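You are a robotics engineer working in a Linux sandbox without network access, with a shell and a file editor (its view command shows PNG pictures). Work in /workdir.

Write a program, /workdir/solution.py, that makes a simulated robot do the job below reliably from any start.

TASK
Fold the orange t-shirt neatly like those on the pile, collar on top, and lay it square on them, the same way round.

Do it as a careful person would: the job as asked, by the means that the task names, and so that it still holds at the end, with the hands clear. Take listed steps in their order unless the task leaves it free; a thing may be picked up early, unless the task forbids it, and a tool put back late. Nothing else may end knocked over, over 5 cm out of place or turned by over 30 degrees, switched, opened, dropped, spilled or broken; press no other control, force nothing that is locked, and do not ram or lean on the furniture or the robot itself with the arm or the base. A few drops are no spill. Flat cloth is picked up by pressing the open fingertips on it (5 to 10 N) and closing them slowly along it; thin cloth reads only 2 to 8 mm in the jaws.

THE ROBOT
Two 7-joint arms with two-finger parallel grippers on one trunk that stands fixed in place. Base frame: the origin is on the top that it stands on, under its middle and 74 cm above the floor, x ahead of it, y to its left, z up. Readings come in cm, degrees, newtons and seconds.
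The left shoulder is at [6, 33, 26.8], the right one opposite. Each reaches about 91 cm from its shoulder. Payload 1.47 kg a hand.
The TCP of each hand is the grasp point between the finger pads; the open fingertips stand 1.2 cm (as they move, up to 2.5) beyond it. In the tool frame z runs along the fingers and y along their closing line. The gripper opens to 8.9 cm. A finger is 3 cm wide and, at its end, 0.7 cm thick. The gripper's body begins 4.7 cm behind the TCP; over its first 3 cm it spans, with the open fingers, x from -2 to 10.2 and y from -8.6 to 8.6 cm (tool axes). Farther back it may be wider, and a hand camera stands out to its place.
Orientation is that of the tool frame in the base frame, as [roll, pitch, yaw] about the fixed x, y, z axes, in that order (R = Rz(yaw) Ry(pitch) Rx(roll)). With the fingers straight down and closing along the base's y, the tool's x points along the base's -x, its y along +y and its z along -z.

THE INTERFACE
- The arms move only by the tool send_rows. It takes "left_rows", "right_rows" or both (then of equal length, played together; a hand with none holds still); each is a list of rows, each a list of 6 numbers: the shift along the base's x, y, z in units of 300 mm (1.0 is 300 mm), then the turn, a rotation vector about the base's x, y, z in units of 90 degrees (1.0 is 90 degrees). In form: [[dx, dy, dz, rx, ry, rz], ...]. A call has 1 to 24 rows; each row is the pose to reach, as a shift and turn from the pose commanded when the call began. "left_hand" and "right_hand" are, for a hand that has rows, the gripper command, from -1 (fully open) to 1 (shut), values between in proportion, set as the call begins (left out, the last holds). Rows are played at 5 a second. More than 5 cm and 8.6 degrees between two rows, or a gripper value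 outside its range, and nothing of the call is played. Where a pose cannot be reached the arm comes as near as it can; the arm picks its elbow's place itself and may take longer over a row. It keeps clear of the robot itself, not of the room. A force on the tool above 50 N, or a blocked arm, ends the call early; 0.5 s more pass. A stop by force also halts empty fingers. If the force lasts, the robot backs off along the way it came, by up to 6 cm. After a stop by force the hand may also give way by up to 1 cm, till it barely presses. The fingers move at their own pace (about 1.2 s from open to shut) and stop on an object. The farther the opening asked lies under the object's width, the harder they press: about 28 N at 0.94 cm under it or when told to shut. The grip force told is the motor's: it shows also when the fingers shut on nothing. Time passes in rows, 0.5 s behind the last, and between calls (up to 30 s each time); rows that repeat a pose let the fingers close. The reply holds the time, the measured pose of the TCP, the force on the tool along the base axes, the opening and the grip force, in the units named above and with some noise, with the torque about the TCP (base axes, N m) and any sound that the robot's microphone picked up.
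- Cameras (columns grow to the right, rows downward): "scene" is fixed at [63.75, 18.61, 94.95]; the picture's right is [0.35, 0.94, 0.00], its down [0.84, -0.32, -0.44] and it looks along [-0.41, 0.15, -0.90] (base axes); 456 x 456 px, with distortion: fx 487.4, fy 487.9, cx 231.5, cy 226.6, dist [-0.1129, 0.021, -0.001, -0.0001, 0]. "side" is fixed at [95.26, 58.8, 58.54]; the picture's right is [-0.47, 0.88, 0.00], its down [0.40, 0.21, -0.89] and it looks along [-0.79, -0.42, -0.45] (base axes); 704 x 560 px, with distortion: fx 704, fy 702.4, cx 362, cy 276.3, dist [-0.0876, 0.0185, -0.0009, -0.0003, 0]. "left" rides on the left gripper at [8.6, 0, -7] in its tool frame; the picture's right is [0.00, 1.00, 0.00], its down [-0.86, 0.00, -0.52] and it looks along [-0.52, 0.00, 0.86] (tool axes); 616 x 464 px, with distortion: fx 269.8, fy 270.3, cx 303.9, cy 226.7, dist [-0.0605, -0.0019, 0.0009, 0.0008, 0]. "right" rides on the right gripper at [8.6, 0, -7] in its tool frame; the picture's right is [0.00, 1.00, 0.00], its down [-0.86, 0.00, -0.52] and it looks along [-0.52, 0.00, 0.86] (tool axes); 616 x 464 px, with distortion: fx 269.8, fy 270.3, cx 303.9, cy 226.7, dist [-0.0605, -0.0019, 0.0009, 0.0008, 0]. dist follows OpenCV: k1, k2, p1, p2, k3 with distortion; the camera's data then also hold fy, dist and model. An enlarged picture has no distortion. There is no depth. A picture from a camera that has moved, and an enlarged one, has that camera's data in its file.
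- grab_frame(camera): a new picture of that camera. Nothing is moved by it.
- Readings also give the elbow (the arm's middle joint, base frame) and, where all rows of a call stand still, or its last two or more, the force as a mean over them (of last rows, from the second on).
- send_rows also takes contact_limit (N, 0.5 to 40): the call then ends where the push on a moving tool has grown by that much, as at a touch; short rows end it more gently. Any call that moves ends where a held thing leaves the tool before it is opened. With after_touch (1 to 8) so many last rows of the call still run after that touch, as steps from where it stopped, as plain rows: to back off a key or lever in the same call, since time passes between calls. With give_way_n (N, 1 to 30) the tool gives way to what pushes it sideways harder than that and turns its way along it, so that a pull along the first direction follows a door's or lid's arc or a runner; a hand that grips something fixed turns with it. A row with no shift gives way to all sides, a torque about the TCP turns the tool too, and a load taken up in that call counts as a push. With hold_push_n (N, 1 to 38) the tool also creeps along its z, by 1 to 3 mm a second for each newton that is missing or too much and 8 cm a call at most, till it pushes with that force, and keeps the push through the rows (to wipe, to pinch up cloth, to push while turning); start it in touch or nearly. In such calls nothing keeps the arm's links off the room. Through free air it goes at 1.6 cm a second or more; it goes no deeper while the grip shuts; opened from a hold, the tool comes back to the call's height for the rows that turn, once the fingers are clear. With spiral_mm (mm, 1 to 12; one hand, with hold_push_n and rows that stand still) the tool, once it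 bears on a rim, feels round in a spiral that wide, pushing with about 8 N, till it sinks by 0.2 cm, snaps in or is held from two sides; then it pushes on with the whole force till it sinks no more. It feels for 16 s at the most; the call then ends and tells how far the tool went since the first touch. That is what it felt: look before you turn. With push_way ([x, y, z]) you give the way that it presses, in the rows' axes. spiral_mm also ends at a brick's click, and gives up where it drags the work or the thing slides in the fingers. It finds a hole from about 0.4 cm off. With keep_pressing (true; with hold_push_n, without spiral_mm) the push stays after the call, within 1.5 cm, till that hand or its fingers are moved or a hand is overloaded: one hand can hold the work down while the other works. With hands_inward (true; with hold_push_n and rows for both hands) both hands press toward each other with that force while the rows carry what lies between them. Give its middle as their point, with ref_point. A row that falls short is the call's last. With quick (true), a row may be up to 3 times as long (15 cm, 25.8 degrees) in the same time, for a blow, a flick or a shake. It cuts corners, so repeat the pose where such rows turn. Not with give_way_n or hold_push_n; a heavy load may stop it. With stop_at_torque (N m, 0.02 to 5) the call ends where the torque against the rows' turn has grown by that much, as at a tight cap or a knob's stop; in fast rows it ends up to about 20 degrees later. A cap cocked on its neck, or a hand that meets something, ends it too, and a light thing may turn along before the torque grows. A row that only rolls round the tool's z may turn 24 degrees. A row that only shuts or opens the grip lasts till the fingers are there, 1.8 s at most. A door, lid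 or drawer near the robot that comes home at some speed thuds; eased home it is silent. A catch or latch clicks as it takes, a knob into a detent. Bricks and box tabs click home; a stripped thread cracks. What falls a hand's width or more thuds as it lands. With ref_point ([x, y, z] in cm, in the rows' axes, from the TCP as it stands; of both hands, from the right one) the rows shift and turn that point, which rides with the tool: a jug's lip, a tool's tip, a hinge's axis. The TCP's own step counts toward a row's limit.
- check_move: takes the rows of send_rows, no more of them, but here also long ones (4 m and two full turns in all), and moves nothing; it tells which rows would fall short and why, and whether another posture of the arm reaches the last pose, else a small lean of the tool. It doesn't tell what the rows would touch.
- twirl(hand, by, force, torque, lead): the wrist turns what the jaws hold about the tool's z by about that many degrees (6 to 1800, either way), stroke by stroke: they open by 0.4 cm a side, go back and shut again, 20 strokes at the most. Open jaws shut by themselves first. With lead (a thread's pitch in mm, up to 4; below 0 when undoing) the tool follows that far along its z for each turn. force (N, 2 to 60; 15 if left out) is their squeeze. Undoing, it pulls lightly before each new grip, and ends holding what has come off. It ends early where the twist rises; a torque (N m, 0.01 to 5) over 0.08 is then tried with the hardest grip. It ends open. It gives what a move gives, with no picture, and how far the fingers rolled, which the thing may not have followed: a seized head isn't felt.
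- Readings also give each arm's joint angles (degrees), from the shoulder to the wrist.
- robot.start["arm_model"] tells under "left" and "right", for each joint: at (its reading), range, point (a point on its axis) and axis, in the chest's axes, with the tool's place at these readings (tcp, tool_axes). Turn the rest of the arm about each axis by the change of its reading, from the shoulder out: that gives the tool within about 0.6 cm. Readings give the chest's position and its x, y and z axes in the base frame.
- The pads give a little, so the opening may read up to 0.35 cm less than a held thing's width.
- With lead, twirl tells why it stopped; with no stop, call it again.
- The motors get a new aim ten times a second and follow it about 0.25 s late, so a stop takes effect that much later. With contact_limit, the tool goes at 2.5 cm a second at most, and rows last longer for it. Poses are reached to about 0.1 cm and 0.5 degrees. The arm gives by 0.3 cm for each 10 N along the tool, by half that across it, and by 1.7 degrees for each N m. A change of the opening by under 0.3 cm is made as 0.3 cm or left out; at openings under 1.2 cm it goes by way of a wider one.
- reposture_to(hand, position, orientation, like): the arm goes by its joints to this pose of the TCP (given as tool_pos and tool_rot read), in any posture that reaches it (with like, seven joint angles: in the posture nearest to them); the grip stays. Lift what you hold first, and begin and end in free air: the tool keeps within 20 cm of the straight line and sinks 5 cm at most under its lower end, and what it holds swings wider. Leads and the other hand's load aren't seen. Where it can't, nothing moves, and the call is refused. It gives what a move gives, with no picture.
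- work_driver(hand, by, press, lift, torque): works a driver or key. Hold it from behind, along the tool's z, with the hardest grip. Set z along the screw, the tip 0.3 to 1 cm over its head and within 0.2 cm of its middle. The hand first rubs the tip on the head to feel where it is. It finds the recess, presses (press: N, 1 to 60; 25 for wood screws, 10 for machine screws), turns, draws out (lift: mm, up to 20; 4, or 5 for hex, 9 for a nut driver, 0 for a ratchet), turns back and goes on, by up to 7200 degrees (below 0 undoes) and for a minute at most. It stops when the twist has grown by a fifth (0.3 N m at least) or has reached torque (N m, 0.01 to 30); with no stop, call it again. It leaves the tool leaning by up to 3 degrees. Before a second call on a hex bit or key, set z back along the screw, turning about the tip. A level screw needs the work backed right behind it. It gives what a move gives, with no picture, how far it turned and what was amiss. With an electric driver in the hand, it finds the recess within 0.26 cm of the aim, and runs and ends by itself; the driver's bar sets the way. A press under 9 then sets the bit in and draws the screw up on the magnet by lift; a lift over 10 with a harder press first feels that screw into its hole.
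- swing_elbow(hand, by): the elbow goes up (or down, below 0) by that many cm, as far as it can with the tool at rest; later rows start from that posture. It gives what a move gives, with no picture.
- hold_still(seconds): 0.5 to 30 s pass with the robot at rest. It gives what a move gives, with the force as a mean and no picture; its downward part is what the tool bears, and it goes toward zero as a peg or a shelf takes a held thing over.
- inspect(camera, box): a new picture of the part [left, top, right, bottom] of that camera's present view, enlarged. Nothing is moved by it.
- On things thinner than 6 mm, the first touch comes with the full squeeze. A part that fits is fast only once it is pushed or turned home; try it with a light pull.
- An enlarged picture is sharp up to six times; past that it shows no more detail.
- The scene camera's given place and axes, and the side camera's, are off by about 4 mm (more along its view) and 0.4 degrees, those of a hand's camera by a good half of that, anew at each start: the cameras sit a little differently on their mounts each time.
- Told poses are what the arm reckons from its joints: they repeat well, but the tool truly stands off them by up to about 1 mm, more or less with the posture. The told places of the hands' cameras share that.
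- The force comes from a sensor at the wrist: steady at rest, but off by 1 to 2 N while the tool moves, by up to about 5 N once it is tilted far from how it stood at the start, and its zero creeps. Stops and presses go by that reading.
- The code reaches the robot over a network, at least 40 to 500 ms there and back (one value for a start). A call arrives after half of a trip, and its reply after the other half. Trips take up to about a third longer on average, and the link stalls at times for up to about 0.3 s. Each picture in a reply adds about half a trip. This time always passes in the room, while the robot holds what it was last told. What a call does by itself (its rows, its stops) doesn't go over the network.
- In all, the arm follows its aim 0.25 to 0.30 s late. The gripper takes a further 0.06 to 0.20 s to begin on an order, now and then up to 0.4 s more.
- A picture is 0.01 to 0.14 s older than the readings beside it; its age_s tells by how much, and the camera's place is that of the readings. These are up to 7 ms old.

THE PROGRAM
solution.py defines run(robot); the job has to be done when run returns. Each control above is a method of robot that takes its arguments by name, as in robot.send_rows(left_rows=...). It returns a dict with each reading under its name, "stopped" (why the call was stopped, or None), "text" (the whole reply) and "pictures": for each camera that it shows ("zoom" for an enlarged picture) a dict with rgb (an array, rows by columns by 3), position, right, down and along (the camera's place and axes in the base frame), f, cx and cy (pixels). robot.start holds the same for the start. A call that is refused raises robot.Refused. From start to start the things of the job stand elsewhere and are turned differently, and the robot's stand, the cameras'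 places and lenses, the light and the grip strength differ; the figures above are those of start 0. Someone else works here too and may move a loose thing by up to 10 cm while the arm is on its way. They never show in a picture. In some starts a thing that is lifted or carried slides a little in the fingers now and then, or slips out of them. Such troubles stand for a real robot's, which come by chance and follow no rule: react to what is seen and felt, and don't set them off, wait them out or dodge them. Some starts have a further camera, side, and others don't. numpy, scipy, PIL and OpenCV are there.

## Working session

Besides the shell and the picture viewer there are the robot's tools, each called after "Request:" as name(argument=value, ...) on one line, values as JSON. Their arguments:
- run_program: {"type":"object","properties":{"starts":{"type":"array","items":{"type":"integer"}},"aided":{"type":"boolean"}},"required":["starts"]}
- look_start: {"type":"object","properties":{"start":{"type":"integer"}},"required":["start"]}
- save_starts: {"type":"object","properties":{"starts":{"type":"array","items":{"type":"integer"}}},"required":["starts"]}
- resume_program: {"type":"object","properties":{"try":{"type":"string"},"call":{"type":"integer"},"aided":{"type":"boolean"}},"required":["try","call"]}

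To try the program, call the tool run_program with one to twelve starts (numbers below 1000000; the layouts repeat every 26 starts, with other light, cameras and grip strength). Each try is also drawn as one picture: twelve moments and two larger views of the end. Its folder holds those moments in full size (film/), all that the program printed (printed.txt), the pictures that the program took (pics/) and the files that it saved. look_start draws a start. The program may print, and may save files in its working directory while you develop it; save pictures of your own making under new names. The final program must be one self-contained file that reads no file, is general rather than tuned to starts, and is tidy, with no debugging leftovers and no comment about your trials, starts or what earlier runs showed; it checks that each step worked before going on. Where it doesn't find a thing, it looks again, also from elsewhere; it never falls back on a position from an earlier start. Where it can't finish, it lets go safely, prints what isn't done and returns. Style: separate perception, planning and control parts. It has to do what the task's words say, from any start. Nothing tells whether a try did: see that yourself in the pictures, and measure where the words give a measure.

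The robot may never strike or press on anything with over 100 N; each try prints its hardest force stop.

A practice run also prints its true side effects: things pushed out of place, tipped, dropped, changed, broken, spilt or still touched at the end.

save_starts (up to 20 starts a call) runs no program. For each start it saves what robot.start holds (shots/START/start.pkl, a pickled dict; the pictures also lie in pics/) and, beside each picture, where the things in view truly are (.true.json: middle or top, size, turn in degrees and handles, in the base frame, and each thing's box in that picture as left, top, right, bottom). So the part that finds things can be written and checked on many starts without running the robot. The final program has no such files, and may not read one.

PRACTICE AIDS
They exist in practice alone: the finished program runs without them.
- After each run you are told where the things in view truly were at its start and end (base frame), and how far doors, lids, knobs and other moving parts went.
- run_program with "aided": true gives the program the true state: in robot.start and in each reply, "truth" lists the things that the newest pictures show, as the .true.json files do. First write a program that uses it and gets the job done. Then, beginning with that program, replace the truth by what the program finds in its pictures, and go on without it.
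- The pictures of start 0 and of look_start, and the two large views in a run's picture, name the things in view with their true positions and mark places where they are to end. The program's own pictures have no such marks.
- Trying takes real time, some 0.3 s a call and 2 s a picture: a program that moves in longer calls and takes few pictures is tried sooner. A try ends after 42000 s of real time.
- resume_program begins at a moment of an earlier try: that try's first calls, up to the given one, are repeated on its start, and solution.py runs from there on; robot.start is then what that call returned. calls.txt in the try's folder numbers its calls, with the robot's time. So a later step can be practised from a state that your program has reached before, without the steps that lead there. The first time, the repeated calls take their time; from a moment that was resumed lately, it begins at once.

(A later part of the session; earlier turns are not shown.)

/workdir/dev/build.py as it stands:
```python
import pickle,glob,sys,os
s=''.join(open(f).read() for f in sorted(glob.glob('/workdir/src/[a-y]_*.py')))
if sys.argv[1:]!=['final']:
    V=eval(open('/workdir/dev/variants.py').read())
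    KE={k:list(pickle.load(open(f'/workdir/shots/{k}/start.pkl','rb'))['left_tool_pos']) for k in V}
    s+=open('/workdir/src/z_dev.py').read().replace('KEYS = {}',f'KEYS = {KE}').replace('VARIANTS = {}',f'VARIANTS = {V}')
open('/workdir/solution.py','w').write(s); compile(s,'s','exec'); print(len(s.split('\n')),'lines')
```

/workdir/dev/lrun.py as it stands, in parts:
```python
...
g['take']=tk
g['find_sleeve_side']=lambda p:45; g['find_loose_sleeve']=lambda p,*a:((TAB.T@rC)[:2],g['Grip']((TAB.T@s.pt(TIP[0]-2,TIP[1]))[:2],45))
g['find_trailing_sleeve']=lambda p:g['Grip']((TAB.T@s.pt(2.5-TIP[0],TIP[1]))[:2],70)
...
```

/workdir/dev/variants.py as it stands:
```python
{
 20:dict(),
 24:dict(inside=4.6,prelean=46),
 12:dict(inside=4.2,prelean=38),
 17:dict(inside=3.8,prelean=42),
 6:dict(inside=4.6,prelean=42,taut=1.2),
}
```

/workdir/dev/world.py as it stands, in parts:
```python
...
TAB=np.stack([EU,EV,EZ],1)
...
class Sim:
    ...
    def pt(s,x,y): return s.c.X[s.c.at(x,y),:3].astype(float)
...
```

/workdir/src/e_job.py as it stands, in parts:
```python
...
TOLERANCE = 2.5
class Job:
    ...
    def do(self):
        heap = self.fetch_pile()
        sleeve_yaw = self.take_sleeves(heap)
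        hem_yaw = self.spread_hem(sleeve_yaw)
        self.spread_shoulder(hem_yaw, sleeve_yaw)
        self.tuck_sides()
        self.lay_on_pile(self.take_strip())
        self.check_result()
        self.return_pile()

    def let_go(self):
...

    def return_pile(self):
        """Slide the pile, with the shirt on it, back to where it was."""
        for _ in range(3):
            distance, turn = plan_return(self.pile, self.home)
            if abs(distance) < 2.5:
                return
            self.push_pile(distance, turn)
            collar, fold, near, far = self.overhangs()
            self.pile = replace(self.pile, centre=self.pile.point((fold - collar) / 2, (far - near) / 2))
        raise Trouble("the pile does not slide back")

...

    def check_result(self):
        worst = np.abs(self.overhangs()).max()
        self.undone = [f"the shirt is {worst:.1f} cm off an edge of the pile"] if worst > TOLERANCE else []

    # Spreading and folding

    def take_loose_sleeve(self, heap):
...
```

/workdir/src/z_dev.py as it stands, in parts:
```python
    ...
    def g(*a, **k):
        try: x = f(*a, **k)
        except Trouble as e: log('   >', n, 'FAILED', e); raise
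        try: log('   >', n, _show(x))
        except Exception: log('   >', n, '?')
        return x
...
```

```bash
cd /workdir && python3 - <<'E'
s=open('dev/lrun.py').read()
s=s.replace("""g['find_sleeve_side']=lambda p:45; g['find_loose_sleeve']=lambda p,*a:((TAB.T@rC)[:2],g['Grip']((TAB.T@s.pt(TIP[0]-2,TIP[1]))[:2],45))""",
"""g['find_heap']=lambda p:g['Heap']((TAB.T@rC)[:2],(TAB.T@s.pt(*TIP))[:2],45); g['find_loose_sleeve']=lambda p,*a:g['Grip']((TAB.T@s.pt(TIP[0]-2,TIP[1]))[:2],45)""")
open('dev/lrun.py','w').write(s)
E
python3 dev/build.py; (timeout 560 python3 dev/lrun.py 5 c=1.5 > /tmp/o5.txt 2>&1 &  timeout 560 python3 dev/lrun.py 20 c=1.5 > /tmp/o20.txt 2>&1; wait); tail -20 /tmp/o5.txt /tmp/o20.txt; cut -c1-170 /tmp/l20/log.txt | tail -70
```

```text
964 lines
t=35.9 take_sleeves/take_loose_sleeve/survey | l [5.2,59.2,48.8] L17 F[0.0,0.0,0.0] w8.9 el-17 j7 -60 | r [41.0,0.0,36.0] L0 F[0.0,0.0,0.0] w8.9 el16 j7 -48 
   look left  own [[7.1,29.9,0.1],[12.0,37.1,3.9],[23.2,44.5,1.3],[8.9,41.2,0.1]] neck [2.7,47.7,0.1] top 15.2 size None top [14.8,67.6] 11
t=37.4 take_sleeves/take_loose_sleeve | l [24.7,45.2,25.0] L0 F[0.0,0.0,0.0] w8.9 el-12 j7 15 
   look left  own [[7.1,29.9,0.1],[12.0,37.1,3.9],[23.2,44.5,1.3],[8.9,41.2,0.1]] neck [2.7,47.7,0.1] top 15.2 size None top [14.8,67.6] 11
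t=39.1 take_sleeves/take_loose_sleeve/pinch/pinch/press | l [24.7,45.2,2.4] L0 F[0.0,0.0,3.6] w6.0 el-1 j7 -5 
t=40.0 take_sleeves/take_loose_sleeve/pinch/pinch/press | l [24.7,45.2,2.2] L0 F[0.0,0.0,6.4] w6.0 el-1 j7 -5 
t=42.1 take_sleeves/take_loose_sleeve/pinch/pinch | l [24.7,45.2,5.2] L0 F[0.0,0.0,0.0] w0.6 el-3 j7 -2 
t=48.1 take_sleeves | l [15.9,74.0,52.0] L21 F[0.0,0.0,0.0] w0.6 el-6 j7 3 | r [4.0,41.2,32.8] L17 F[0.0,0.0,0.0] w8.9 el29 j7 30 
   look right  own [[42.1,56.0,-18.8],[27.2,91.3,0.5],[16.0,75.1,53.3],[2.3,42.2,0.1]] neck [3.4,72.0,20.0] top 53.3 size None top [14.8,67.6] 11
t=49.8 take_sleeves/take/pinch/pinch/press | r [3.2,45.3,2.3] L0 F[0.0,0.0,9.7] w5.0 el24 j7 57 
t=51.7 take_sleeves/take/pinch/pinch | r [3.2,45.3,5.3] L0 F[0.0,0.0,0.0] w0.6 el24 j7 57 
t=57.2 spread_hem | l [-9.2,72.1,31.6] L0 F[0.0,0.0,0.0] w0.6 el-11 j7 14 | r [6.3,14.1,31.6] L15 F[0.0,0.0,0.0] w0.6 el9 j7 -26 
t=58.7 spread_hem | l [-11.5,71.4,14.0] L0 F[0.0,0.0,0.0] w0.6 el-13 j7 15 | r [4.0,13.5,14.0] L17 F[0.0,0.0,0.0] w0.6 el7 j7 -35 
t=61.2 spread_hem/release | l [18.1,38.0,30.8] L17 F[0.0,0.0,0.0] w6.0 el-17 j7 -55 
   look left  own [[30.5,26.8,0.1],[20.9,71.8,4.6],[-11.6,71.0,2.0],[5.1,10.2,13.6]] neck [-10.1,41.9,2.2] top 14.5 size None top [14.8,67.6] 11
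   > find_hem Grip [26.6, 36.9] 10
t=62.9 spread_hem/take/pinch/pinch/press | l [26.6,36.9,2.3] L0 F[0.0,0.0,9.7] w5.0 el-1 j7 -42 
t=64.8 spread_hem/take/pinch/pinch | l [26.6,36.9,5.3] L0 F[0.0,0.0,0.0] w0.6 el-3 j7 -40 
t=70.3 spread_shoulder | l [11.9,71.2,27.5] L0 F[0.0,0.0,0.0] w0.6 el-0 j7 11 | r [11.9,15.0,24.5] L10 F[0.0,0.0,0.0] w0.6 el12 j7 -99 
t=72.6 spread_shoulder | l [35.0,71.2,7.0] L0 F[0.0,0.0,0.0] w0.6 el8 j7 32 | r [35.0,15.0,4.0] L0 F[0.0,0.0,0.0] w0.6 el22 j7 -116 
t=74.9 spread_shoulder/release | r [18.0,16.2,28.8] L17 F[0.0,0.0,0.0] w5.0 el4 j7 -39 
   look right  own [[27.4,71.7,4.0],[5.0,77.9,13.0],[6.7,40.9,0.1],[39.2,18.7,-3.7]] neck [7.1,21.2,0.1] top 13.6 size None top [14.8,67.6] 11
   > find_shoulder Grip [18.2, 17.7] 79
t=76.6 spread_shoulder/take/pinch/pinch/press | r [18.2,17.7,2.3] L0 F[0.0,0.0,9.7] w5.0 el1 j7 -26 
t=78.5 spread_shoulder/take/pinch/pinch | r [18.2,17.7,5.3] L0 F[0.0,0.0,0.0] w0.6 el1 j7 -24 
t=84.0 tuck_sides | l [4.5,71.8,31.6] L0 F[0.0,0.0,0.0] w0.6 el-5 j7 8 | r [4.0,9.5,28.9] L28 F[0.0,0.0,0.0] w0.6 el5 j7 -18 
t=86.9 tuck_sides | l [29.9,71.8,7.1] L0 F[0.0,0.0,0.0] w0.6 el7 j7 25 | r [30.9,9.5,3.3] L0 F[0.0,0.0,0.0] w0.6 el1 j7 -59 
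t=89.0 tuck_sides/release | l [20.0,48.1,40.8] L17 F[0.0,0.0,0.0] w4.5 el-11 j7 43 | r [20.0,21.1,38.8] L17 F[0.0,0.0,0.0] w4.5 el4 j7 -31 
   look left  own [[22.5,70.0,4.1],[11.2,70.4,4.7],[19.2,28.2,0.1],[13.9,19.1,0.7]] neck [17.1,10.9,0.1] top 9.4 size None top [14.8,67.6] 11
   look right  own [[22.5,70.0,4.1],[11.2,70.4,4.7],[19.2,28.2,0.1],[13.9,19.1,0.7]] neck [17.1,10.9,0.1] top 9.4 size None top [14.8,67.6] 11
   > find_cross_fold Fold [18.3, 47.4] yaw 92.2 width 27.5
t=91.9 take_strip/pinch_layers/press | l [8.7,47.0,5.3] L0 F[0.0,0.0,0.0] w8.9 el-3 j7 99 | r [26.2,47.7,2.4] L42 F[0.0,0.0,9.6] w8.9 el28 j7 -128 
t=92.8 take_strip/pinch_layers/press | l [8.7,47.0,4.9] L0 F[0.0,0.0,0.0] w8.9 el-3 j7 99 
t=93.7 take_strip/pinch_layers/press | l [8.7,47.0,4.4] L0 F[0.0,0.0,0.0] w8.9 el-3 j7 99 
t=94.6 take_strip/pinch_layers/press | l [8.7,47.0,4.0] L0 F[0.0,0.0,0.0] w8.9 el-3 j7 98 
t=95.5 take_strip/pinch_layers/press | l [8.7,47.0,3.5] L0 F[0.0,0.0,0.0] w8.9 el-2 j7 98 
t=96.4 take_strip/pinch_layers/press | l [8.7,47.0,3.1] L0 F[0.0,0.0,0.0] w8.9 el-2 j7 98 
t=97.3 take_strip/pinch_layers/press | l [8.7,47.0,2.6] L0 F[0.0,0.0,0.0] w8.9 el-2 j7 97 
t=98.2 take_strip/pinch_layers/press | l [8.7,47.0,2.2] L0 F[0.0,0.0,0.0] w8.9 el-2 j7 97 
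t=99.1 take_strip/pinch_layers/press | l [8.7,47.0,1.7] L0 F[0.0,0.0,2.3] w8.9 el-1 j7 96 
t=100.0 take_strip/pinch_layers/press | l [8.7,47.0,1.5] L0 F[0.0,0.0,7.4] w8.9 el-1 j7 96 
t=101.3 take_strip/pinch_layers | l [8.7,47.0,1.5] L0 F[0.0,0.0,39.5] w1.06 el-1 j7 96 | r [26.2,47.7,2.4] L42 F[0.0,0.0,33.6] w1.06 el28 j7 -128 
t=102.2 take_strip/pinch_layers | l [8.7,47.0,4.5] L0 F[0.0,0.0,0.0] w0.6 el-3 j7 99 | r [26.2,47.6,5.4] L42 F[0.0,0.0,0.0] w0.6 el28 j7 -127 
t=105.5 lay_on_pile | l [8.7,42.0,42.9] L0 F[0.0,0.0,0.0] w0.6 el-11 j7 118 | r [26.6,42.7,42.9] L43 F[0.0,0.0,0.0] w0.6 el29 j7 -110 
t=109.2 lay_on_pile | l [-6.2,73.5,42.9] L0 F[0.0,0.0,0.0] w0.6 el-18 j7 29 | r [-2.8,55.9,42.9] L51 F[0.0,0.0,0.0] w0.6 el10 j7 -9 
   look left  own [[0.6,61.4,23.1],[1.6,77.1,24.1],[-4.2,64.8,20.1],[-2.8,66.3,15.4]] neck [-5.0,65.5,9.3] top 45.9 size None top [14.8,67.6] 11
   > track_pile Pile [15.2, 67.6] 11.2 29.4x38.0
t=114.1 lay_on_pile | l [29.6,80.4,8.7] L14 F[0.0,0.0,0.0] w0.6 el-3 j7 75 | r [33.1,62.8,8.7] L47 F[0.0,0.0,0.0] w0.6 el27 j7 -55 
t=116.2 lay_on_pile/release | l [30.4,78.6,16.4] L14 F[0.0,0.0,0.0] w4.0 el-3 j7 74 | r [33.1,37.8,30.6] L47 F[0.0,0.0,0.0] w4.0 el31 j7 -51 
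t=117.7 check_result/overhangs | l [16.5,61.4,41.4] L14 F[0.0,0.0,0.0] w4.0 el-15 j7 63 | r [41.0,0.0,36.2] L0 F[0.0,0.0,0.0] w4.0 el32 j7 -19 
   look left  own [[25.0,61.8,7.7],[30.2,82.7,6.0],[12.4,69.6,5.1],[16.9,60.6,6.1]] neck [0.9,67.5,4.7] top 14.0 size None top [14.8,67.6] 11
   > find_overhangs [-2.0, 6.0, 0.5, 1.3]
   > plan_return 8.2 -2.2
t=121.6 return_pile/push_pile | l [15.3,57.0,15.8] L16 F[0.0,0.0,0.0] w8.9 el-13 j7 67 
t=122.9 return_pile/overhangs | l [14.8,69.4,41.4] L14 F[0.0,0.0,0.0] w8.9 el-16 j7 62 | r [41.0,-0.0,36.2] L0 F[0.0,0.0,0.0] w4.0 el32 j7 -19 
   look left  own [[24.7,63.4,7.7],[29.9,84.1,6.2],[12.1,71.2,5.1],[16.4,62.2,6.1]] neck [0.6,69.4,4.7] top 14.0 size None top [13.7,73.8] 9
   > find_overhangs [-2.2, 5.9, 7.2, -5.5]
   > plan_return 6.3 0.0
t=126.8 return_pile/push_pile | l [20.7,57.8,15.8] L16 F[0.0,0.0,0.0] w8.9 el-8 j7 65 
t=128.1 return_pile/overhangs | l [18.8,70.0,41.4] L14 F[0.0,0.0,0.0] w8.9 el-5 j7 41 | r [41.0,-0.0,36.2] L0 F[0.0,0.0,0.0] w4.0 el32 j7 -19 
   look left  own [[24.7,63.6,7.7],[29.8,84.3,6.1],[12.2,71.4,5.0],[16.3,62.3,6.1]] neck [0.6,69.6,4.7] top 14.0 size None top [13.7,73.9] 9
   > find_overhangs [2.0, 1.6, 7.2, -5.2]
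   > plan_return 6.2 0.0
t=132.0 return_pile/push_pile | l [20.5,57.8,15.8] L16 F[0.0,0.0,0.0] w8.9 el-8 j7 66 
t=133.3 return_pile/overhangs | l [18.5,70.0,41.4] L14 F[0.0,0.0,0.0] w8.9 el-5 j7 41 | r [41.0,-0.0,36.2] L0 F[0.0,0.0,0.0] w4.0 el32 j7 -19 
   look left  own [[24.6,63.5,7.5],[29.8,84.3,6.0],[12.2,71.4,5.1],[16.3,62.3,6.1]] neck [0.6,69.6,4.7] top 13.9 size None top [13.7,73.9] 9
   > find_overhangs [1.8, 1.8, 7.1, -5.2]
t=135.0 let_go/release | l [18.8,68.1,49.1] L16 F[0.0,0.0,0.0] w5.0 el-5 j7 41 | r [41.0,-0.0,44.2] L0 F[0.0,0.0,0.0] w5.0 el32 j7 -20 
t=135.9 let_go | l [18.8,68.1,49.2] L16 F[0.0,0.0,0.0] w5.0 el-5 j7 41 | r [41.0,-0.0,44.2] L0 F[0.0,0.0,0.0] w5.0 el32 j7 -20 
real 81tail: option used in invalid context -- 2
```

```bash
cd /workdir && cat /tmp/o5.txt /tmp/o20.txt; grep -n Traceback -A12 /tmp/l5/log.txt /tmp/l20/log.txt | head -40; cut -c1-170 /tmp/l20/log.txt | head -36
```

```text
  ! t=51.9 right post 0.1 2
  ! t=54.0 right post -0.9 2
  ! t=86.2 right post 0.9 0
Not done: the shirt is 5.0 cm off an edge of the pile
5 t 99 {'x': (np.float64(-0.7), np.float64(1.7)), 'y': (np.float64(-3.8), np.float64(-0.4)), 'size': (30.8, 39.1), 'ang': -7.0, 'fill': np.float64(0.817), 'neck': [-8.8, 17.4, 9.4], 'top': 13.6}
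  ! t=62.3 arms 1.5 [2 5]
  ! t=63.2 arms 1.5 [2 5]
  ! t=65.5 right post 0.9 2
  ! t=76.0 right post 0.9 2
Not done: the shirt is 6.0 cm off an edge of the pile; the pile does not slide back; the pile is not back in its place
20 t 136 {'x': (np.float64(-3.7), np.float64(-3.5)), 'y': (np.float64(-6.0), np.float64(-2.8)), 'size': (28.7, 40.3), 'ang': -2.9, 'fill': np.float64(0.744), 'neck': [-2.3, 13.6, 4.7], 'top': 13.9}
variant 20 {'hem': 10.6, 'shoulder': 7.8, 'reversal': 28.9, 'inside': 4.2, 'fold': 0.2, 'opening': 8.9, 'newtons': 8.0, 'prelean': 42, 'taut': 0.4, 'over': 0.0, 'pitch': 
t=2.5 fetch_pile/survey | l [3.3,59.9,44.4] L12 F[0.0,0.0,0.0] w8.9 el-20 j7 10 | r [38.3,10.0,35.4] L0 F[0.0,0.0,0.0] w8.9 el22 j7 -71 
t=3.8 fetch_pile/survey | l [5.2,59.2,48.8] L17 F[0.0,0.0,0.0] w8.9 el-21 j7 -51 | r [41.0,0.0,36.0] L0 F[0.0,0.0,0.0] w8.9 el16 j7 -48 
   look left  own [[7.4,29.9,0.1],[8.6,40.4,3.9],[12.6,56.1,0.1],[4.9,43.0,0.1]] neck [-6.2,46.5,0.1] top 15.4 size None top [13.4,75.4] 9
   > find_pile Pile [13.5, 75.7] 8.9 29.4x38.0
t=4.9 fetch_pile/survey | l [5.2,59.2,48.8] L17 F[0.0,0.0,0.0] w8.9 el-21 j7 -51 | r [41.0,0.0,36.0] L0 F[0.0,0.0,0.0] w8.9 el16 j7 -48 
   look left  own [[7.4,29.9,0.1],[8.7,40.4,3.8],[12.6,56.1,0.1],[4.9,43.0,0.1]] neck [-6.2,46.5,0.1] top 15.4 size None top [13.4,75.4] 9
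   > plan_fetch -9 3
t=6.0 fetch_pile/lay_sleeve_aside/take_loose_sleeve/survey | l [5.2,59.2,48.8] L17 F[0.0,0.0,0.0] w8.9 el-21 j7 -51 | r [41.0,0.0,36.0] L0 F[0.0,0.0,0.0] w8.9 el16 j7 -48
   look left  own [[7.4,29.9,0.1],[8.7,40.4,3.8],[12.6,56.1,0.1],[4.9,43.0,0.1]] neck [-6.2,46.5,0.1] top 15.4 size None top [13.4,75.4] 9
t=7.3 fetch_pile/lay_sleeve_aside/take_loose_sleeve | l [10.9,57.4,25.0] L0 F[0.0,0.0,0.0] w8.9 el-18 j7 -2 
   look left  own [[7.4,29.9,0.1],[8.7,40.4,3.8],[12.6,56.1,0.1],[4.9,43.0,0.1]] neck [-6.2,46.5,0.1] top 15.4 size None top [13.4,75.4] 9
t=8.8 fetch_pile/lay_sleeve_aside/take_loose_sleeve/pinch/pinch/press | l [10.9,57.4,6.3] L0 F[0.0,0.0,0.0] w6.0 el-13 j7 4 
t=9.7 fetch_pile/lay_sleeve_aside/take_loose_sleeve/pinch/pinch/press | l [10.9,57.4,5.8] L0 F[0.0,0.0,0.0] w6.0 el-13 j7 4 
t=10.6 fetch_pile/lay_sleeve_aside/take_loose_sleeve/pinch/pinch/press | l [10.9,57.4,5.4] L0 F[0.0,0.0,0.0] w6.0 el-13 j7 4 
t=11.5 fetch_pile/lay_sleeve_aside/take_loose_sleeve/pinch/pinch/press | l [10.9,57.4,4.9] L0 F[0.0,0.0,0.0] w6.0 el-13 j7 4 
t=12.4 fetch_pile/lay_sleeve_aside/take_loose_sleeve/pinch/pinch/press | l [10.9,57.4,4.5] L0 F[0.0,0.0,0.0] w6.0 el-13 j7 5 
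t=13.3 fetch_pile/lay_sleeve_aside/take_loose_sleeve/pinch/pinch/press | l [10.9,57.4,4.0] L0 F[0.0,0.0,0.0] w6.0 el-13 j7 5 
t=14.2 fetch_pile/lay_sleeve_aside/take_loose_sleeve/pinch/pinch/press | l [10.9,57.4,3.6] L0 F[0.0,0.0,0.0] w6.0 el-12 j7 6 
t=15.1 fetch_pile/lay_sleeve_aside/take_loose_sleeve/pinch/pinch/press | l [10.9,57.4,3.1] L0 F[0.0,0.0,0.0] w6.0 el-12 j7 6 
t=16.0 fetch_pile/lay_sleeve_aside/take_loose_sleeve/pinch/pinch/press | l [10.9,57.4,2.7] L0 F[0.0,0.0,0.0] w6.0 el-12 j7 6 
t=16.9 fetch_pile/lay_sleeve_aside/take_loose_sleeve/pinch/pinch/press | l [10.9,57.4,2.2] L0 F[0.0,0.0,7.5] w6.0 el-12 j7 7 
t=19.0 fetch_pile/lay_sleeve_aside/take_loose_sleeve/pinch/pinch | l [10.9,57.4,5.2] L0 F[0.0,0.0,0.0] w0.6 el-13 j7 4 
t=21.3 fetch_pile/lay_sleeve_aside | l [25.7,43.4,3.5] L0 F[0.0,0.0,0.0] w0.6 el-7 j7 -16 
t=23.0 fetch_pile/lay_sleeve_aside/release | l [25.7,43.4,21.5] L0 F[0.0,0.0,0.0] w5.0 el-13 j7 -28 
t=27.1 fetch_pile/push_pile | l [9.5,84.8,15.2] L0 F[0.0,0.0,0.0] w8.9 el-11 j7 42 
t=28.8 fetch_pile/survey | l [5.2,59.2,48.8] L17 F[0.0,0.0,0.0] w8.9 el-19 j7 -57 | r [41.0,0.0,36.0] L0 F[0.0,0.0,0.0] w8.9 el16 j7 -48 
   look left  own [[7.1,29.9,0.1],[12.1,37.3,4.0],[23.1,44.3,1.3],[8.9,41.2,0.1]] neck [2.5,48.1,0.1] top 15.2 size None top [14.7,68.4] 12
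   > track_pile Pile [14.8, 68.6] 11.3 29.4x38.0
   > plan_fetch -2 0
t=33.1 fetch_pile/push_pile | l [11.5,85.0,15.2] L0 F[0.0,0.0,0.0] w8.9 el-11 j7 46 
t=34.8 fetch_pile/survey | l [5.2,59.2,48.8] L17 F[0.0,0.0,0.0] w8.9 el-17 j7 -60 | r [41.0,0.0,36.0] L0 F[0.0,0.0,0.0] w8.9 el16 j7 -48 
   look left  own [[7.1,29.9,0.1],[12.0,37.1,3.9],[23.2,44.5,1.4],[8.9,41.2,0.1]] neck [2.7,47.7,0.1] top 15.2 size None top [14.8,67.6] 11
   > track_pile Pile [14.9, 67.7] 11.0 29.4x38.0
t=35.9 take_sleeves/take_loose_sleeve/survey | l [5.2,59.2,48.8] L17 F[0.0,0.0,0.0] w8.9 el-17 j7 -60 | r [41.0,0.0,36.0] L0 F[0.0,0.0,0.0] w8.9 el16 j7 -48 
   look left  own [[7.1,29.9,0.1],[12.0,37.1,3.9],[23.2,44.5,1.3],[8.9,41.2,0.1]] neck [2.7,47.7,0.1] top 15.2 size None top [14.8,67.6] 11
```

```bash
cd /workdir && python3 - <<'E'
s=open('src/e_job.py').read()
s=s.replace("""        self.check_result()
        self.return_pile()
""","""        self.return_pile(self.check_result())
""")
s=s.replace('''    def return_pile(self):
        """Slide the pile, with the shirt on it, back to where it was."""''','''    def return_pile(self, overhangs):
        """Slide the pile back to where it was, following it by the shirt that covers it with these overhangs."""''')
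s=s.replace("collar, fold, near, far = self.overhangs()\n","collar, fold, near, far = self.overhangs() - overhangs\n")
s=s.replace('''    def check_result(self):
        worst = np.abs(self.overhangs()).max()
        self.undone = [f"the shirt is {worst:.1f} cm off an edge of the pile"] if worst > TOLERANCE else []
''','''    def check_result(self):
        overhangs = self.overhangs()
        worst = np.abs(overhangs).max()
        self.undone = [f"the shirt is {worst:.1f} cm off an edge of the pile"] if worst > TOLERANCE else []
        return overhangs
''')
open('src/e_job.py','w').write(s)
E
python3 dev/build.py
```

```text
965 lines
```

Request:
run_program(starts=[20,24,12,17,6], aided=true)

```text
start 20: the program ran to its end; ended at 131 s after 60 calls; force stops 0; side effects: none; picture: runs/018_start20/film.png
truly, at the start (base frame, cm): orange t-shirt middle [31.6, 28.6, 2.8], its own corners (two of the hem, then the upper outer ends) [[41.0, 31.5, 0.1], [30.8, 37.1, 1.8], [46.4, 30.4, 0.1], [22.3, 16.2, 0.1]], the middle of its top edge [22.6, 41.8, 1.3], 18% lying open; folded t-shirt middle [62.8, 43.9, 2.9], turned 54.0 degrees; folded t-shirt middle [61.4, 44.8, 0.9], turned 51.0 degrees
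truly, at the end (base frame, cm): orange t-shirt middle [64.2, 43.5, 5.4], its own corners (two of the hem, then the upper outer ends) [[49.4, 46.5, 4.3], [60.1, 61.0, 4.4], [59.2, 48.6, 5.0], [57.5, 52.9, 5.1]], the middle of its top edge [49.9, 54.2, 4.1], 28% lying open; folded t-shirt middle [63.4, 43.2, 2.9], turned 52.0 degrees; folded t-shirt middle [61.3, 43.5, 0.9], turned 51.0 degrees
The shirt lies folded on the pile.

start 24: the program ran to its end; ended at 128 s after 62 calls; force stops 0; side effects: none; picture: runs/018_start24/film.png
truly, at the start (base frame, cm): orange t-shirt middle [38.6, 23.2, 2.8], its own corners (two of the hem, then the upper outer ends) [[48.3, 24.8, 0.1], [38.9, 31.7, 1.8], [53.5, 23.0, 0.1], [27.7, 12.1, 0.1]], the middle of its top edge [31.4, 37.5, 1.3], 18% lying open; folded t-shirt middle [63.3, 46.0, 2.9], turned 41.0 degrees
truly, at the end (base frame, cm): orange t-shirt middle [64.4, 43.2, 5.3], its own corners (two of the hem, then the upper outer ends) [[51.6, 50.4, 5.5], [59.5, 57.6, 4.7], [61.6, 48.6, 4.9], [59.6, 51.3, 4.7]], the middle of its top edge [54.8, 59.8, 4.3], 29% lying open; folded t-shirt middle [63.4, 44.3, 2.9], turned 37.0 degrees; folded t-shirt middle [62.2, 45.8, 0.9], turned 38.0 degrees
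The shirt lies folded on the pile.

start 12: the program ran to its end; ended at 120 s after 52 calls; force stops 0; side effects: none; picture: runs/018_start12/film.png
truly, at the start (base frame, cm): orange t-shirt middle [20.7, 0.4, 2.8], its own corners (two of the hem, then the upper outer ends) [[30.4, 1.1, 0.1], [21.8, 8.8, 1.8], [35.5, -1.1, 0.1], [8.7, -9.6, 0.1]], the middle of its top edge [14.9, 15.4, 1.3], 18% lying open; folded t-shirt middle [43.8, 27.2, 2.9], turned 48.0 degrees; folded t-shirt middle [42.9, 28.7, 0.9], turned 46.0 degrees
truly, at the end (base frame, cm): orange t-shirt middle [46.0, 26.0, 5.5], its own corners (two of the hem, then the upper outer ends) [[37.8, 34.8, 4.6], [37.0, 29.1, 4.5], [43.0, 33.8, 5.0], [38.8, 32.2, 5.7]], the middle of its top edge [32.2, 40.9, 6.7], 28% lying open; folded t-shirt middle [44.1, 26.7, 2.9], turned 49.0 degrees; folded t-shirt middle [42.7, 27.7, 0.9], turned 48.0 degrees
The shirt lies folded on the pile.

start 17: the program ran to its end; ended at 124 s after 55 calls; force stops 0; side effects: none; picture: runs/018_start17/film.png
truly, at the start (base frame, cm): orange t-shirt middle [36.9, 19.9, 2.8], its own corners (two of the hem, then the upper outer ends) [[46.3, 17.2, 0.1], [40.8, 27.4, 1.8], [50.4, 13.4, 0.1], [22.3, 14.5, 0.1]], the middle of its top edge [36.6, 35.9, 1.3], 18% lying open; folded t-shirt middle [58.1, 55.9, 2.9], turned 33.0 degrees; folded t-shirt middle [57.7, 57.4, 0.9], turned 30.0 degrees
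truly, at the end (base frame, cm): orange t-shirt middle [59.5, 52.9, 5.2], its own corners (two of the hem, then the upper outer ends) [[47.4, 61.6, 5.0], [64.0, 71.9, 4.2], [60.6, 61.8, 4.4], [54.8, 61.8, 5.3]], the middle of its top edge [54.3, 70.4, 4.1], 30% lying open; folded t-shirt middle [58.7, 52.8, 2.9], turned 25.0 degrees; folded t-shirt middle [56.6, 53.3, 0.9], turned 26.0 degrees
Not done: the shirt is 2.7 cm off an edge of the pile

start 6: the program ran to its end; ended at 122 s after 51 calls; force stops 0; side effects: none; picture: runs/018_start6/film.png
truly, at the start (base frame, cm): orange t-shirt middle [37.6, 19.8, 2.8], its own corners (two of the hem, then the upper outer ends) [[47.4, 19.4, 0.1], [39.6, 28.1, 1.8], [52.2, 16.7, 0.1], [24.7, 11.1, 0.1]], the middle of its top edge [33.5, 35.3, 1.3], 18% lying open; folded t-shirt middle [60.8, 46.3, 2.9], turned 40.0 degrees; folded t-shirt middle [60.7, 48.5, 0.9], turned 38.0 degrees
truly, at the end (base frame, cm): orange t-shirt middle [62.7, 44.1, 5.5], its own corners (two of the hem, then the upper outer ends) [[47.9, 49.0, 4.1], [60.9, 61.0, 4.4], [61.8, 52.9, 4.6], [54.0, 52.2, 6.4]], the middle of its top edge [53.5, 58.2, 4.1], 28% lying open; folded t-shirt middle [61.2, 44.8, 2.9], turned 36.0 degrees; folded t-shirt middle [60.1, 46.4, 0.9], turned 35.0 degrees
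The shirt lies folded on the pile.
```

```bash
cd /workdir; cat dev/fin.py; for s in 20 24 12 17 6; do echo == $s; grep -E "^   >|variant|Traceback" runs/018_start$s/log.txt | cut -c1-120; done
```

```text
# ortho view of the last left picture in the pile's own frame, with the true pile outline: fin.py round [index] starts...
import sys,re; sys.path.insert(0,'dev')
from pt import *
def view(d,idx,S=10,z=5.6):
    f=sorted(glob.glob(f'{d}/pics/*_left.png'))[idx]; p=geo.load(f[:-4]); L=[l for l in open(d+'/log.txt') if 'look left' in l]
    l=L[idx if idx<0 else idx-1]; m=re.search(r'top \[([-\d.]+),([-\d.]+)\] (-?\d+)',l)
    if m: P=Pile(vec(float(m[1]),float(m[2])),float(m[3]),27.3,35.2)
    else:
        m=re.findall(r'PILE \[([-\d.]+), ?([-\d.]+)\] (-?[\d.]+)',open(d+'/log.txt').read())[-1]; P=Pile(vec(float(m[0]),float(m[1])),float(m[2]),27.3,35.2)
    a,c=np.meshgrid(np.arange(-25,25,1/S),np.arange(-21,21,1/S),indexing='ij')
    pts=P.centre+a[...,None]*heading(P.yaw)+c[...,None]*heading(P.yaw+90)
    col,row=project(p,np.concatenate([pts,np.full(a.shape+(1,),z)],-1)); im=cv2.remap(p['rgb'],col,row,cv2.INTER_CUBIC)
    im=np.clip(im.astype(float)*215/np.percentile(im[...,0],97),0,255).astype(np.uint8)[:,:,::-1].copy()
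    for g,cl in((0,(255,80,0)),(2.5,(0,0,255))): cv2.rectangle(im,(int((21-13.65-g)*S),int((25-17.6-g)*S)),(int((21+13.65+g)*S),int((25+17.6+g)*S)),cl,1)
    m=re.search(r'own (\[\[.*\]\]) neck (\[[^\]]*\])',l)
    if m:
        for q in eval(m[1])+[eval(m[2])]:
            x,y=P.local(np.array(q)); cv2.circle(im,(int((y+21)*S),int((x+25)*S)),4,(0,255,0),1)
    cv2.putText(im,d[5:],(4,14),0,.5,(0,0,0),1); return im
if __name__=='__main__':
    idx=int(sys.argv[2]); ds=[f'runs/{sys.argv[1]}_start{k}' for k in sys.argv[3:]] or sorted(glob.glob(f'runs/{sys.argv[1]}_*'))
    I=[]
    for d in ds:
        try: I.append(view(d,idx))
        except Exception as e: print(d,e)
    n=4 if len(I) in(4,7,8) else 3
    while len(I)%n: I.append(I[0]*0)
    cv2.imwrite('out/a.png',np.vstack([np.hstack(I[i:i+n]) for i in range(0,len(I),n)]))
== 20
variant 20 {'hem': 10.6, 'shoulder': 7.8, 'reversal': 28.9, 'inside': 4.2, 'fold': 0.2, 'opening': 8.9, 'newtons': 8.0, 
   > find_pile Pile [13.4, 75.6] 8.8 27.2x35.1
   > find_heap Heap [0.8, 42.8] tip [12.2, 54.6] side 23
   > plan_fetch -9 0
   > find_loose_sleeve Grip [10.8, 51.5] 63
   > find_loose_sleeve Grip [10.6, 51.4] 54
   > track_pile Pile [15.6, 66.5] 11.3 27.2x35.1
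   > find_loose_sleeve Grip [24.0, 38.5] 6
   > find_loose_sleeve Grip [24.2, 38.5] -1
   > find_trailing_sleeve Grip [-1.0, 38.9] 87
   > find_hem Grip [24.4, 43.9] 12
   > find_shoulder Grip [13.6, 15.0] 72
   > find_cross_fold Fold [18.8, 41.7] yaw 90.4 width 25.5
   > track_pile Pile [15.0, 66.4] 11.7 27.2x35.1
   > find_overhangs [1.0, 0.1, 1.7, 2.2]
   > plan_return 9.4 -2.9
   > find_overhangs [0.8, 0.7, 1.8, 2.2]
   > plan_return 0.0 0.0
== 24
variant 24 {'hem': 10.6, 'shoulder': 7.8, 'reversal': 28.9, 'inside': 4.6, 'fold': 0.2, 'opening': 8.9, 'newtons': 8.0, 
   > find_pile Pile [12.3, 77.2] -4.4 27.5x35.3
   > find_heap Heap [9.4, 43.6] tip [21.9, 54.2] side 21
   > plan_fetch -11 15
   > find_loose_sleeve Grip [20.3, 51.1] 70
   > find_loose_sleeve Grip [20.5, 51.0] 53
   > track_pile Pile [13.5, 66.0] 12.6 27.5x35.3
   > find_loose_sleeve Grip [32.4, 39.3] 5
   > find_loose_sleeve Grip [33.1, 39.0] 2
   > find_trailing_sleeve Grip [8.2, 43.4] 77
   > find_hem Grip [24.7, 44.4] 5
   > find_shoulder Grip [14.8, 14.7] 74
   > find_cross_fold Fold [19.0, 42.0] yaw 91.0 width 26.0
   > track_pile Pile [13.4, 65.9] 13.2 27.5x35.3
   > find_overhangs [0.6, 0.7, 1.8, 1.3]
   > plan_return 11.4 -17.6
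   > find_overhangs [-0.3, 2.6, 2.1, 1.0]
   > plan_return 0.3 0.0
== 12
variant 12 {'hem': 10.6, 'shoulder': 7.8, 'reversal': 28.9, 'inside': 4.2, 'fold': 0.2, 'opening': 8.9, 'newtons': 8.0, 
   > find_pile Pile [12.0, 50.4] 3.4 27.4x35.3
   > find_heap Heap [13.3, 15.3] tip [26.7, 24.6] side 13
   > plan_fetch 11 0
   > track_pile Pile [11.9, 61.1] 2.2 27.4x35.3
   > find_loose_sleeve Grip [25.6, 21.3] 73
   > find_loose_sleeve Grip [24.8, 21.6] 46
   > find_trailing_sleeve Grip [12.4, 16.9] 82
   > find_hem Grip [24.5, 45.0] 7
   > find_shoulder Grip [13.0, 12.6] 80
   > find_cross_fold Fold [17.3, 40.9] yaw 92.8 width 25.9
   > track_pile Pile [11.5, 61.4] 2.5 27.4x35.3
   > find_overhangs [1.6, 0.7, 1.0, 2.0]
   > plan_return -11.0 0.9
   > find_overhangs [1.5, 0.8, 1.1, 1.7]
   > plan_return 0.2 0.0
== 17
variant 17 {'hem': 10.6, 'shoulder': 7.8, 'reversal': 28.9, 'inside': 3.8, 'fold': 0.2, 'opening': 8.9, 'newtons': 8.0, 
   > find_pile Pile [1.8, 81.2] -12.4 27.5x35.3
   > find_heap Heap [10.7, 41.4] tip [26.5, 45.2] side -3
   > plan_fetch -17 30
   > track_pile Pile [4.0, 65.6] 22.4 27.5x35.3
   > plan_fetch -2 0
   > track_pile Pile [4.9, 64.0] 23.0 27.5x35.3
   > find_loose_sleeve Grip [24.4, 42.8] 53
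   > find_loose_sleeve Grip [24.1, 42.9] 38
   > find_trailing_sleeve Grip [10.9, 44.8] 75
   > find_hem Grip [24.5, 45.9] 14
   > find_shoulder Grip [15.2, 16.3] 70
   > find_cross_fold Fold [19.4, 41.1] yaw 89.6 width 26.3
   > track_pile Pile [4.0, 63.1] 23.5 27.5x35.3
   > find_overhangs [1.7, 0.2, 1.3, 2.7]
   > plan_return 18.3 -35.9
   > find_overhangs [0.8, 2.9, 2.5, 2.9]
   > plan_return 0.6 0.0
== 6
variant 6 {'hem': 10.6, 'shoulder': 7.8, 'reversal': 28.9, 'inside': 4.6, 'fold': 0.2, 'opening': 8.9, 'newtons': 8.0, '
   > find_pile Pile [10.9, 76.0] -4.8 27.3x35.1
   > find_heap Heap [11.9, 41.3] tip [26.2, 48.9] side 9
   > plan_fetch -10 15
   > track_pile Pile [12.2, 66.0] 12.2 27.3x35.1
   > find_loose_sleeve Grip [24.5, 46.1] 61
   > find_loose_sleeve Grip [24.0, 46.6] 39
   > find_trailing_sleeve Grip [9.0, 41.6] 79
   > find_hem Grip [25.8, 44.8] 14
   > find_shoulder Grip [13.9, 15.2] 71
   > find_cross_fold Fold [18.4, 41.6] yaw 90.6 width 26.2
   > track_pile Pile [11.3, 66.2] 12.6 27.3x35.1
   > find_overhangs [-0.5, 0.7, 1.6, 1.9]
   > plan_return 9.7 -17.4
   > find_overhangs [-1.2, 2.2, 1.0, 2.5]
   > plan_return -0.5 0.0
```

```bash
cd /workdir && python3 dev/fin.py 018 -2 20 24 12 17 6 && cp out/a.png out/b.png && python3 dev/fin.py 018 -1 20 24 12 17 6
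```

```text
(no output)
```

View /workdir/out/b.png

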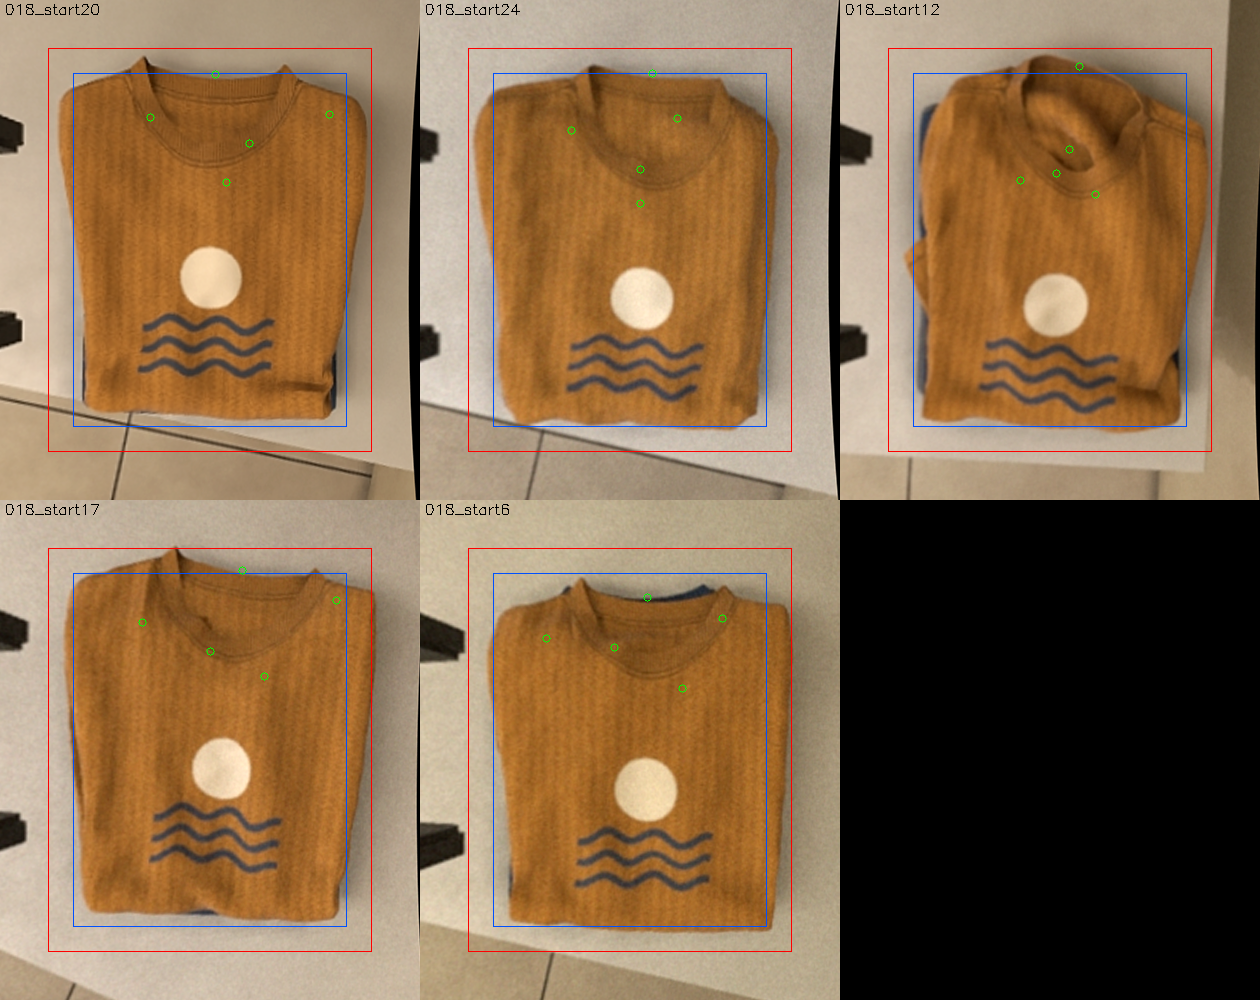

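View /workdir/out/a.png

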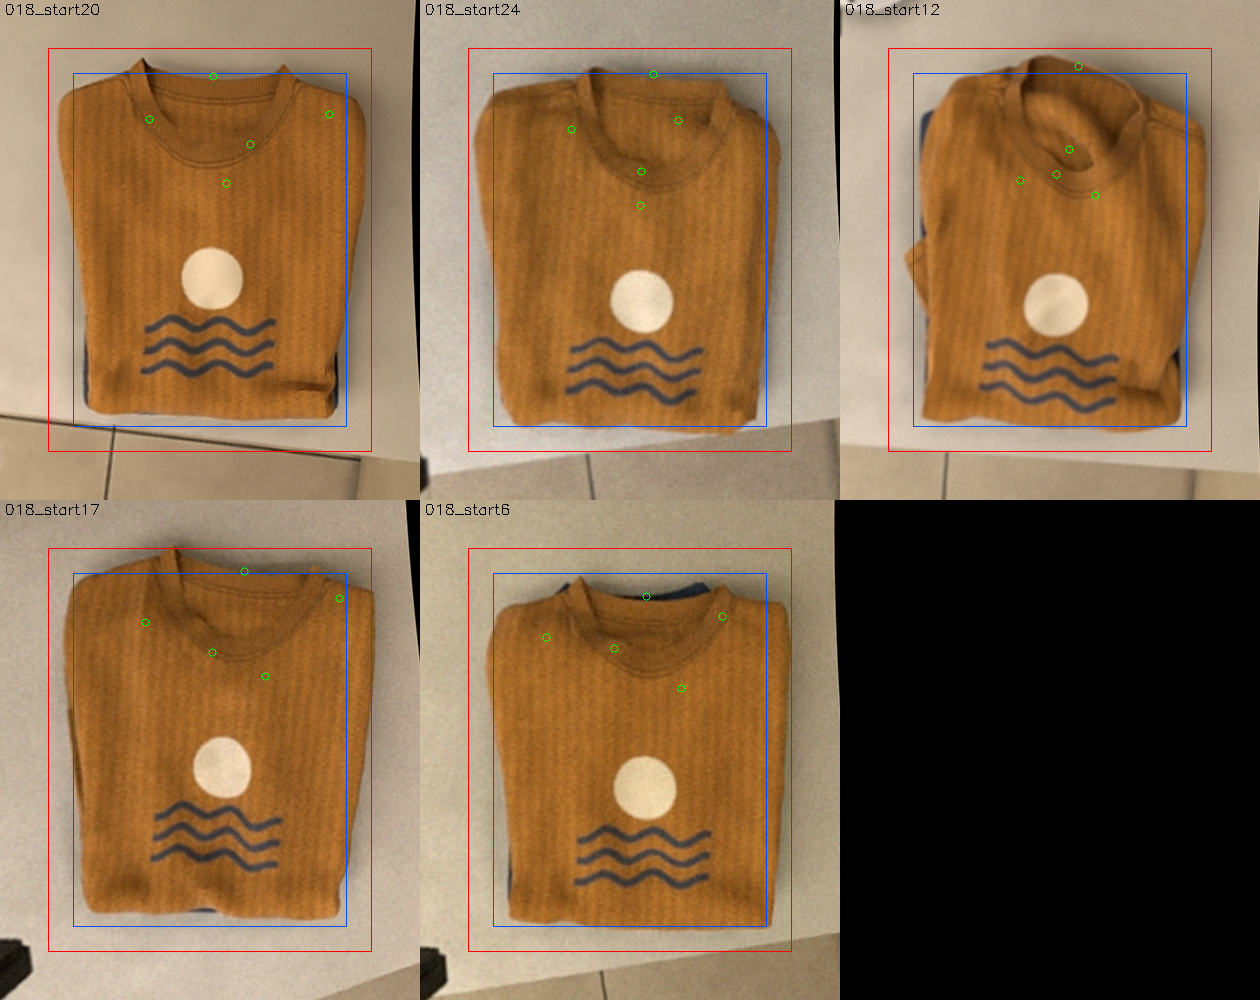

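```bash
cd /workdir && cat shots/6/pics/*scene.true.json | head -c 2500; echo; ls shots/6/pics; cat dev/strip.py; python3 dev/strip.py 018 20 24 12 17 6
```

```text
{"time_s": 0.0, "things": [{"name": "orange t-shirt", "centre": [37.6, 19.8, 2.8], "corners": [[26.7, 6.4, 1.7], [52.5, 14.9, 0.9], [40.4, 37.9, 0.2], [26.0, 23.3, 0.1]], "top_z": 8.3, "own_corners": [[47.4, 19.4, 0.1], [39.6, 28.1, 1.8], [52.2, 16.7, 0.1], [24.7, 11.1, 0.1]], "lies_open": 0.18, "neck": [33.5, 35.3, 1.3], "box": [187, 252, 370, 439]}, {"name": "folded t-shirt", "centre": [60.8, 46.3, 2.9], "size": [28.6, 37.2, 2.0], "yaw": 40.0, "tilt": 0, "foot_top_z": [2.0, 3.9], "box": [315, 412, 461, 463]}, {"name": "folded t-shirt", "centre": [60.7, 48.5, 0.9], "size": [28.6, 37.2, 2.0], "yaw": 38.0, "tilt": 0, "foot_top_z": [-0.4, 2.2], "box": [427, 419, 464, 460]}]}
000_left.json
000_left.png
000_left.true.json
000_right.json
000_right.png
000_right.true.json
000_scene.json
000_scene.png
000_scene.true.json
000_side.json
000_side.png
000_side.true.json
# both hand pictures of the strip, mapped on the bench: strip.py round starts...
import sys,re; sys.path.insert(0,'dev')
from pt import *
def ortho(p,u0,u1,v0,v1,S,z):
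    u,v=np.meshgrid(np.arange(u0,u1,1/S),np.arange(v0,v1,1/S),indexing='ij'); c,r_=project(p,np.stack([u,v,u*0+z],-1))
    return cv2.remap(p['rgb'],c,r_,cv2.INTER_LINEAR)[:,:,::-1].copy()
I=[]
for k in sys.argv[2:]:
    d=f'runs/{sys.argv[1]}_start{k}'; L=[l for l in open(d+'/log.txt')]; i=[n for n,l in enumerate(L) if 'find_cross_fold' in l][0]
    nl=sum('look left' in l for l in L[:i]); nr=sum('look right' in l for l in L[:i]); S=8
    a=ortho(pic(d,'right',nr),0,40,0,42,S,1); b=ortho(pic(d,'left',nl),0,40,42,60,S,1.5); c=ortho(pic(d,'left',nl),0,40,60,80,S,4.5); im=np.hstack([a,b,c])
    im=np.clip(im.astype(float)*215/np.percentile(im[...,2],97),0,255).astype(np.uint8)
    m=re.search(r'own (\[\[.*\]\]) neck (\[[^\]]*\])',L[i-1])
    if m:
        for q in eval(m[1])+[eval(m[2])]: cv2.circle(im,(int(q[1]*S),int(q[0]*S)),4,(0,255,0),1)
    for u in(5,10,30,35): cv2.line(im,(0,u*S),(640,u*S),(255,80,0),1)
    cv2.putText(im,k,(4,14),0,.5,(0,0,0),1); I.append(im)
while len(I)%2: I.append(I[0]*0)
cv2.imwrite('out/a.png',np.vstack([np.hstack(I[i:i+2]) for i in range(0,len(I),2)]))
```

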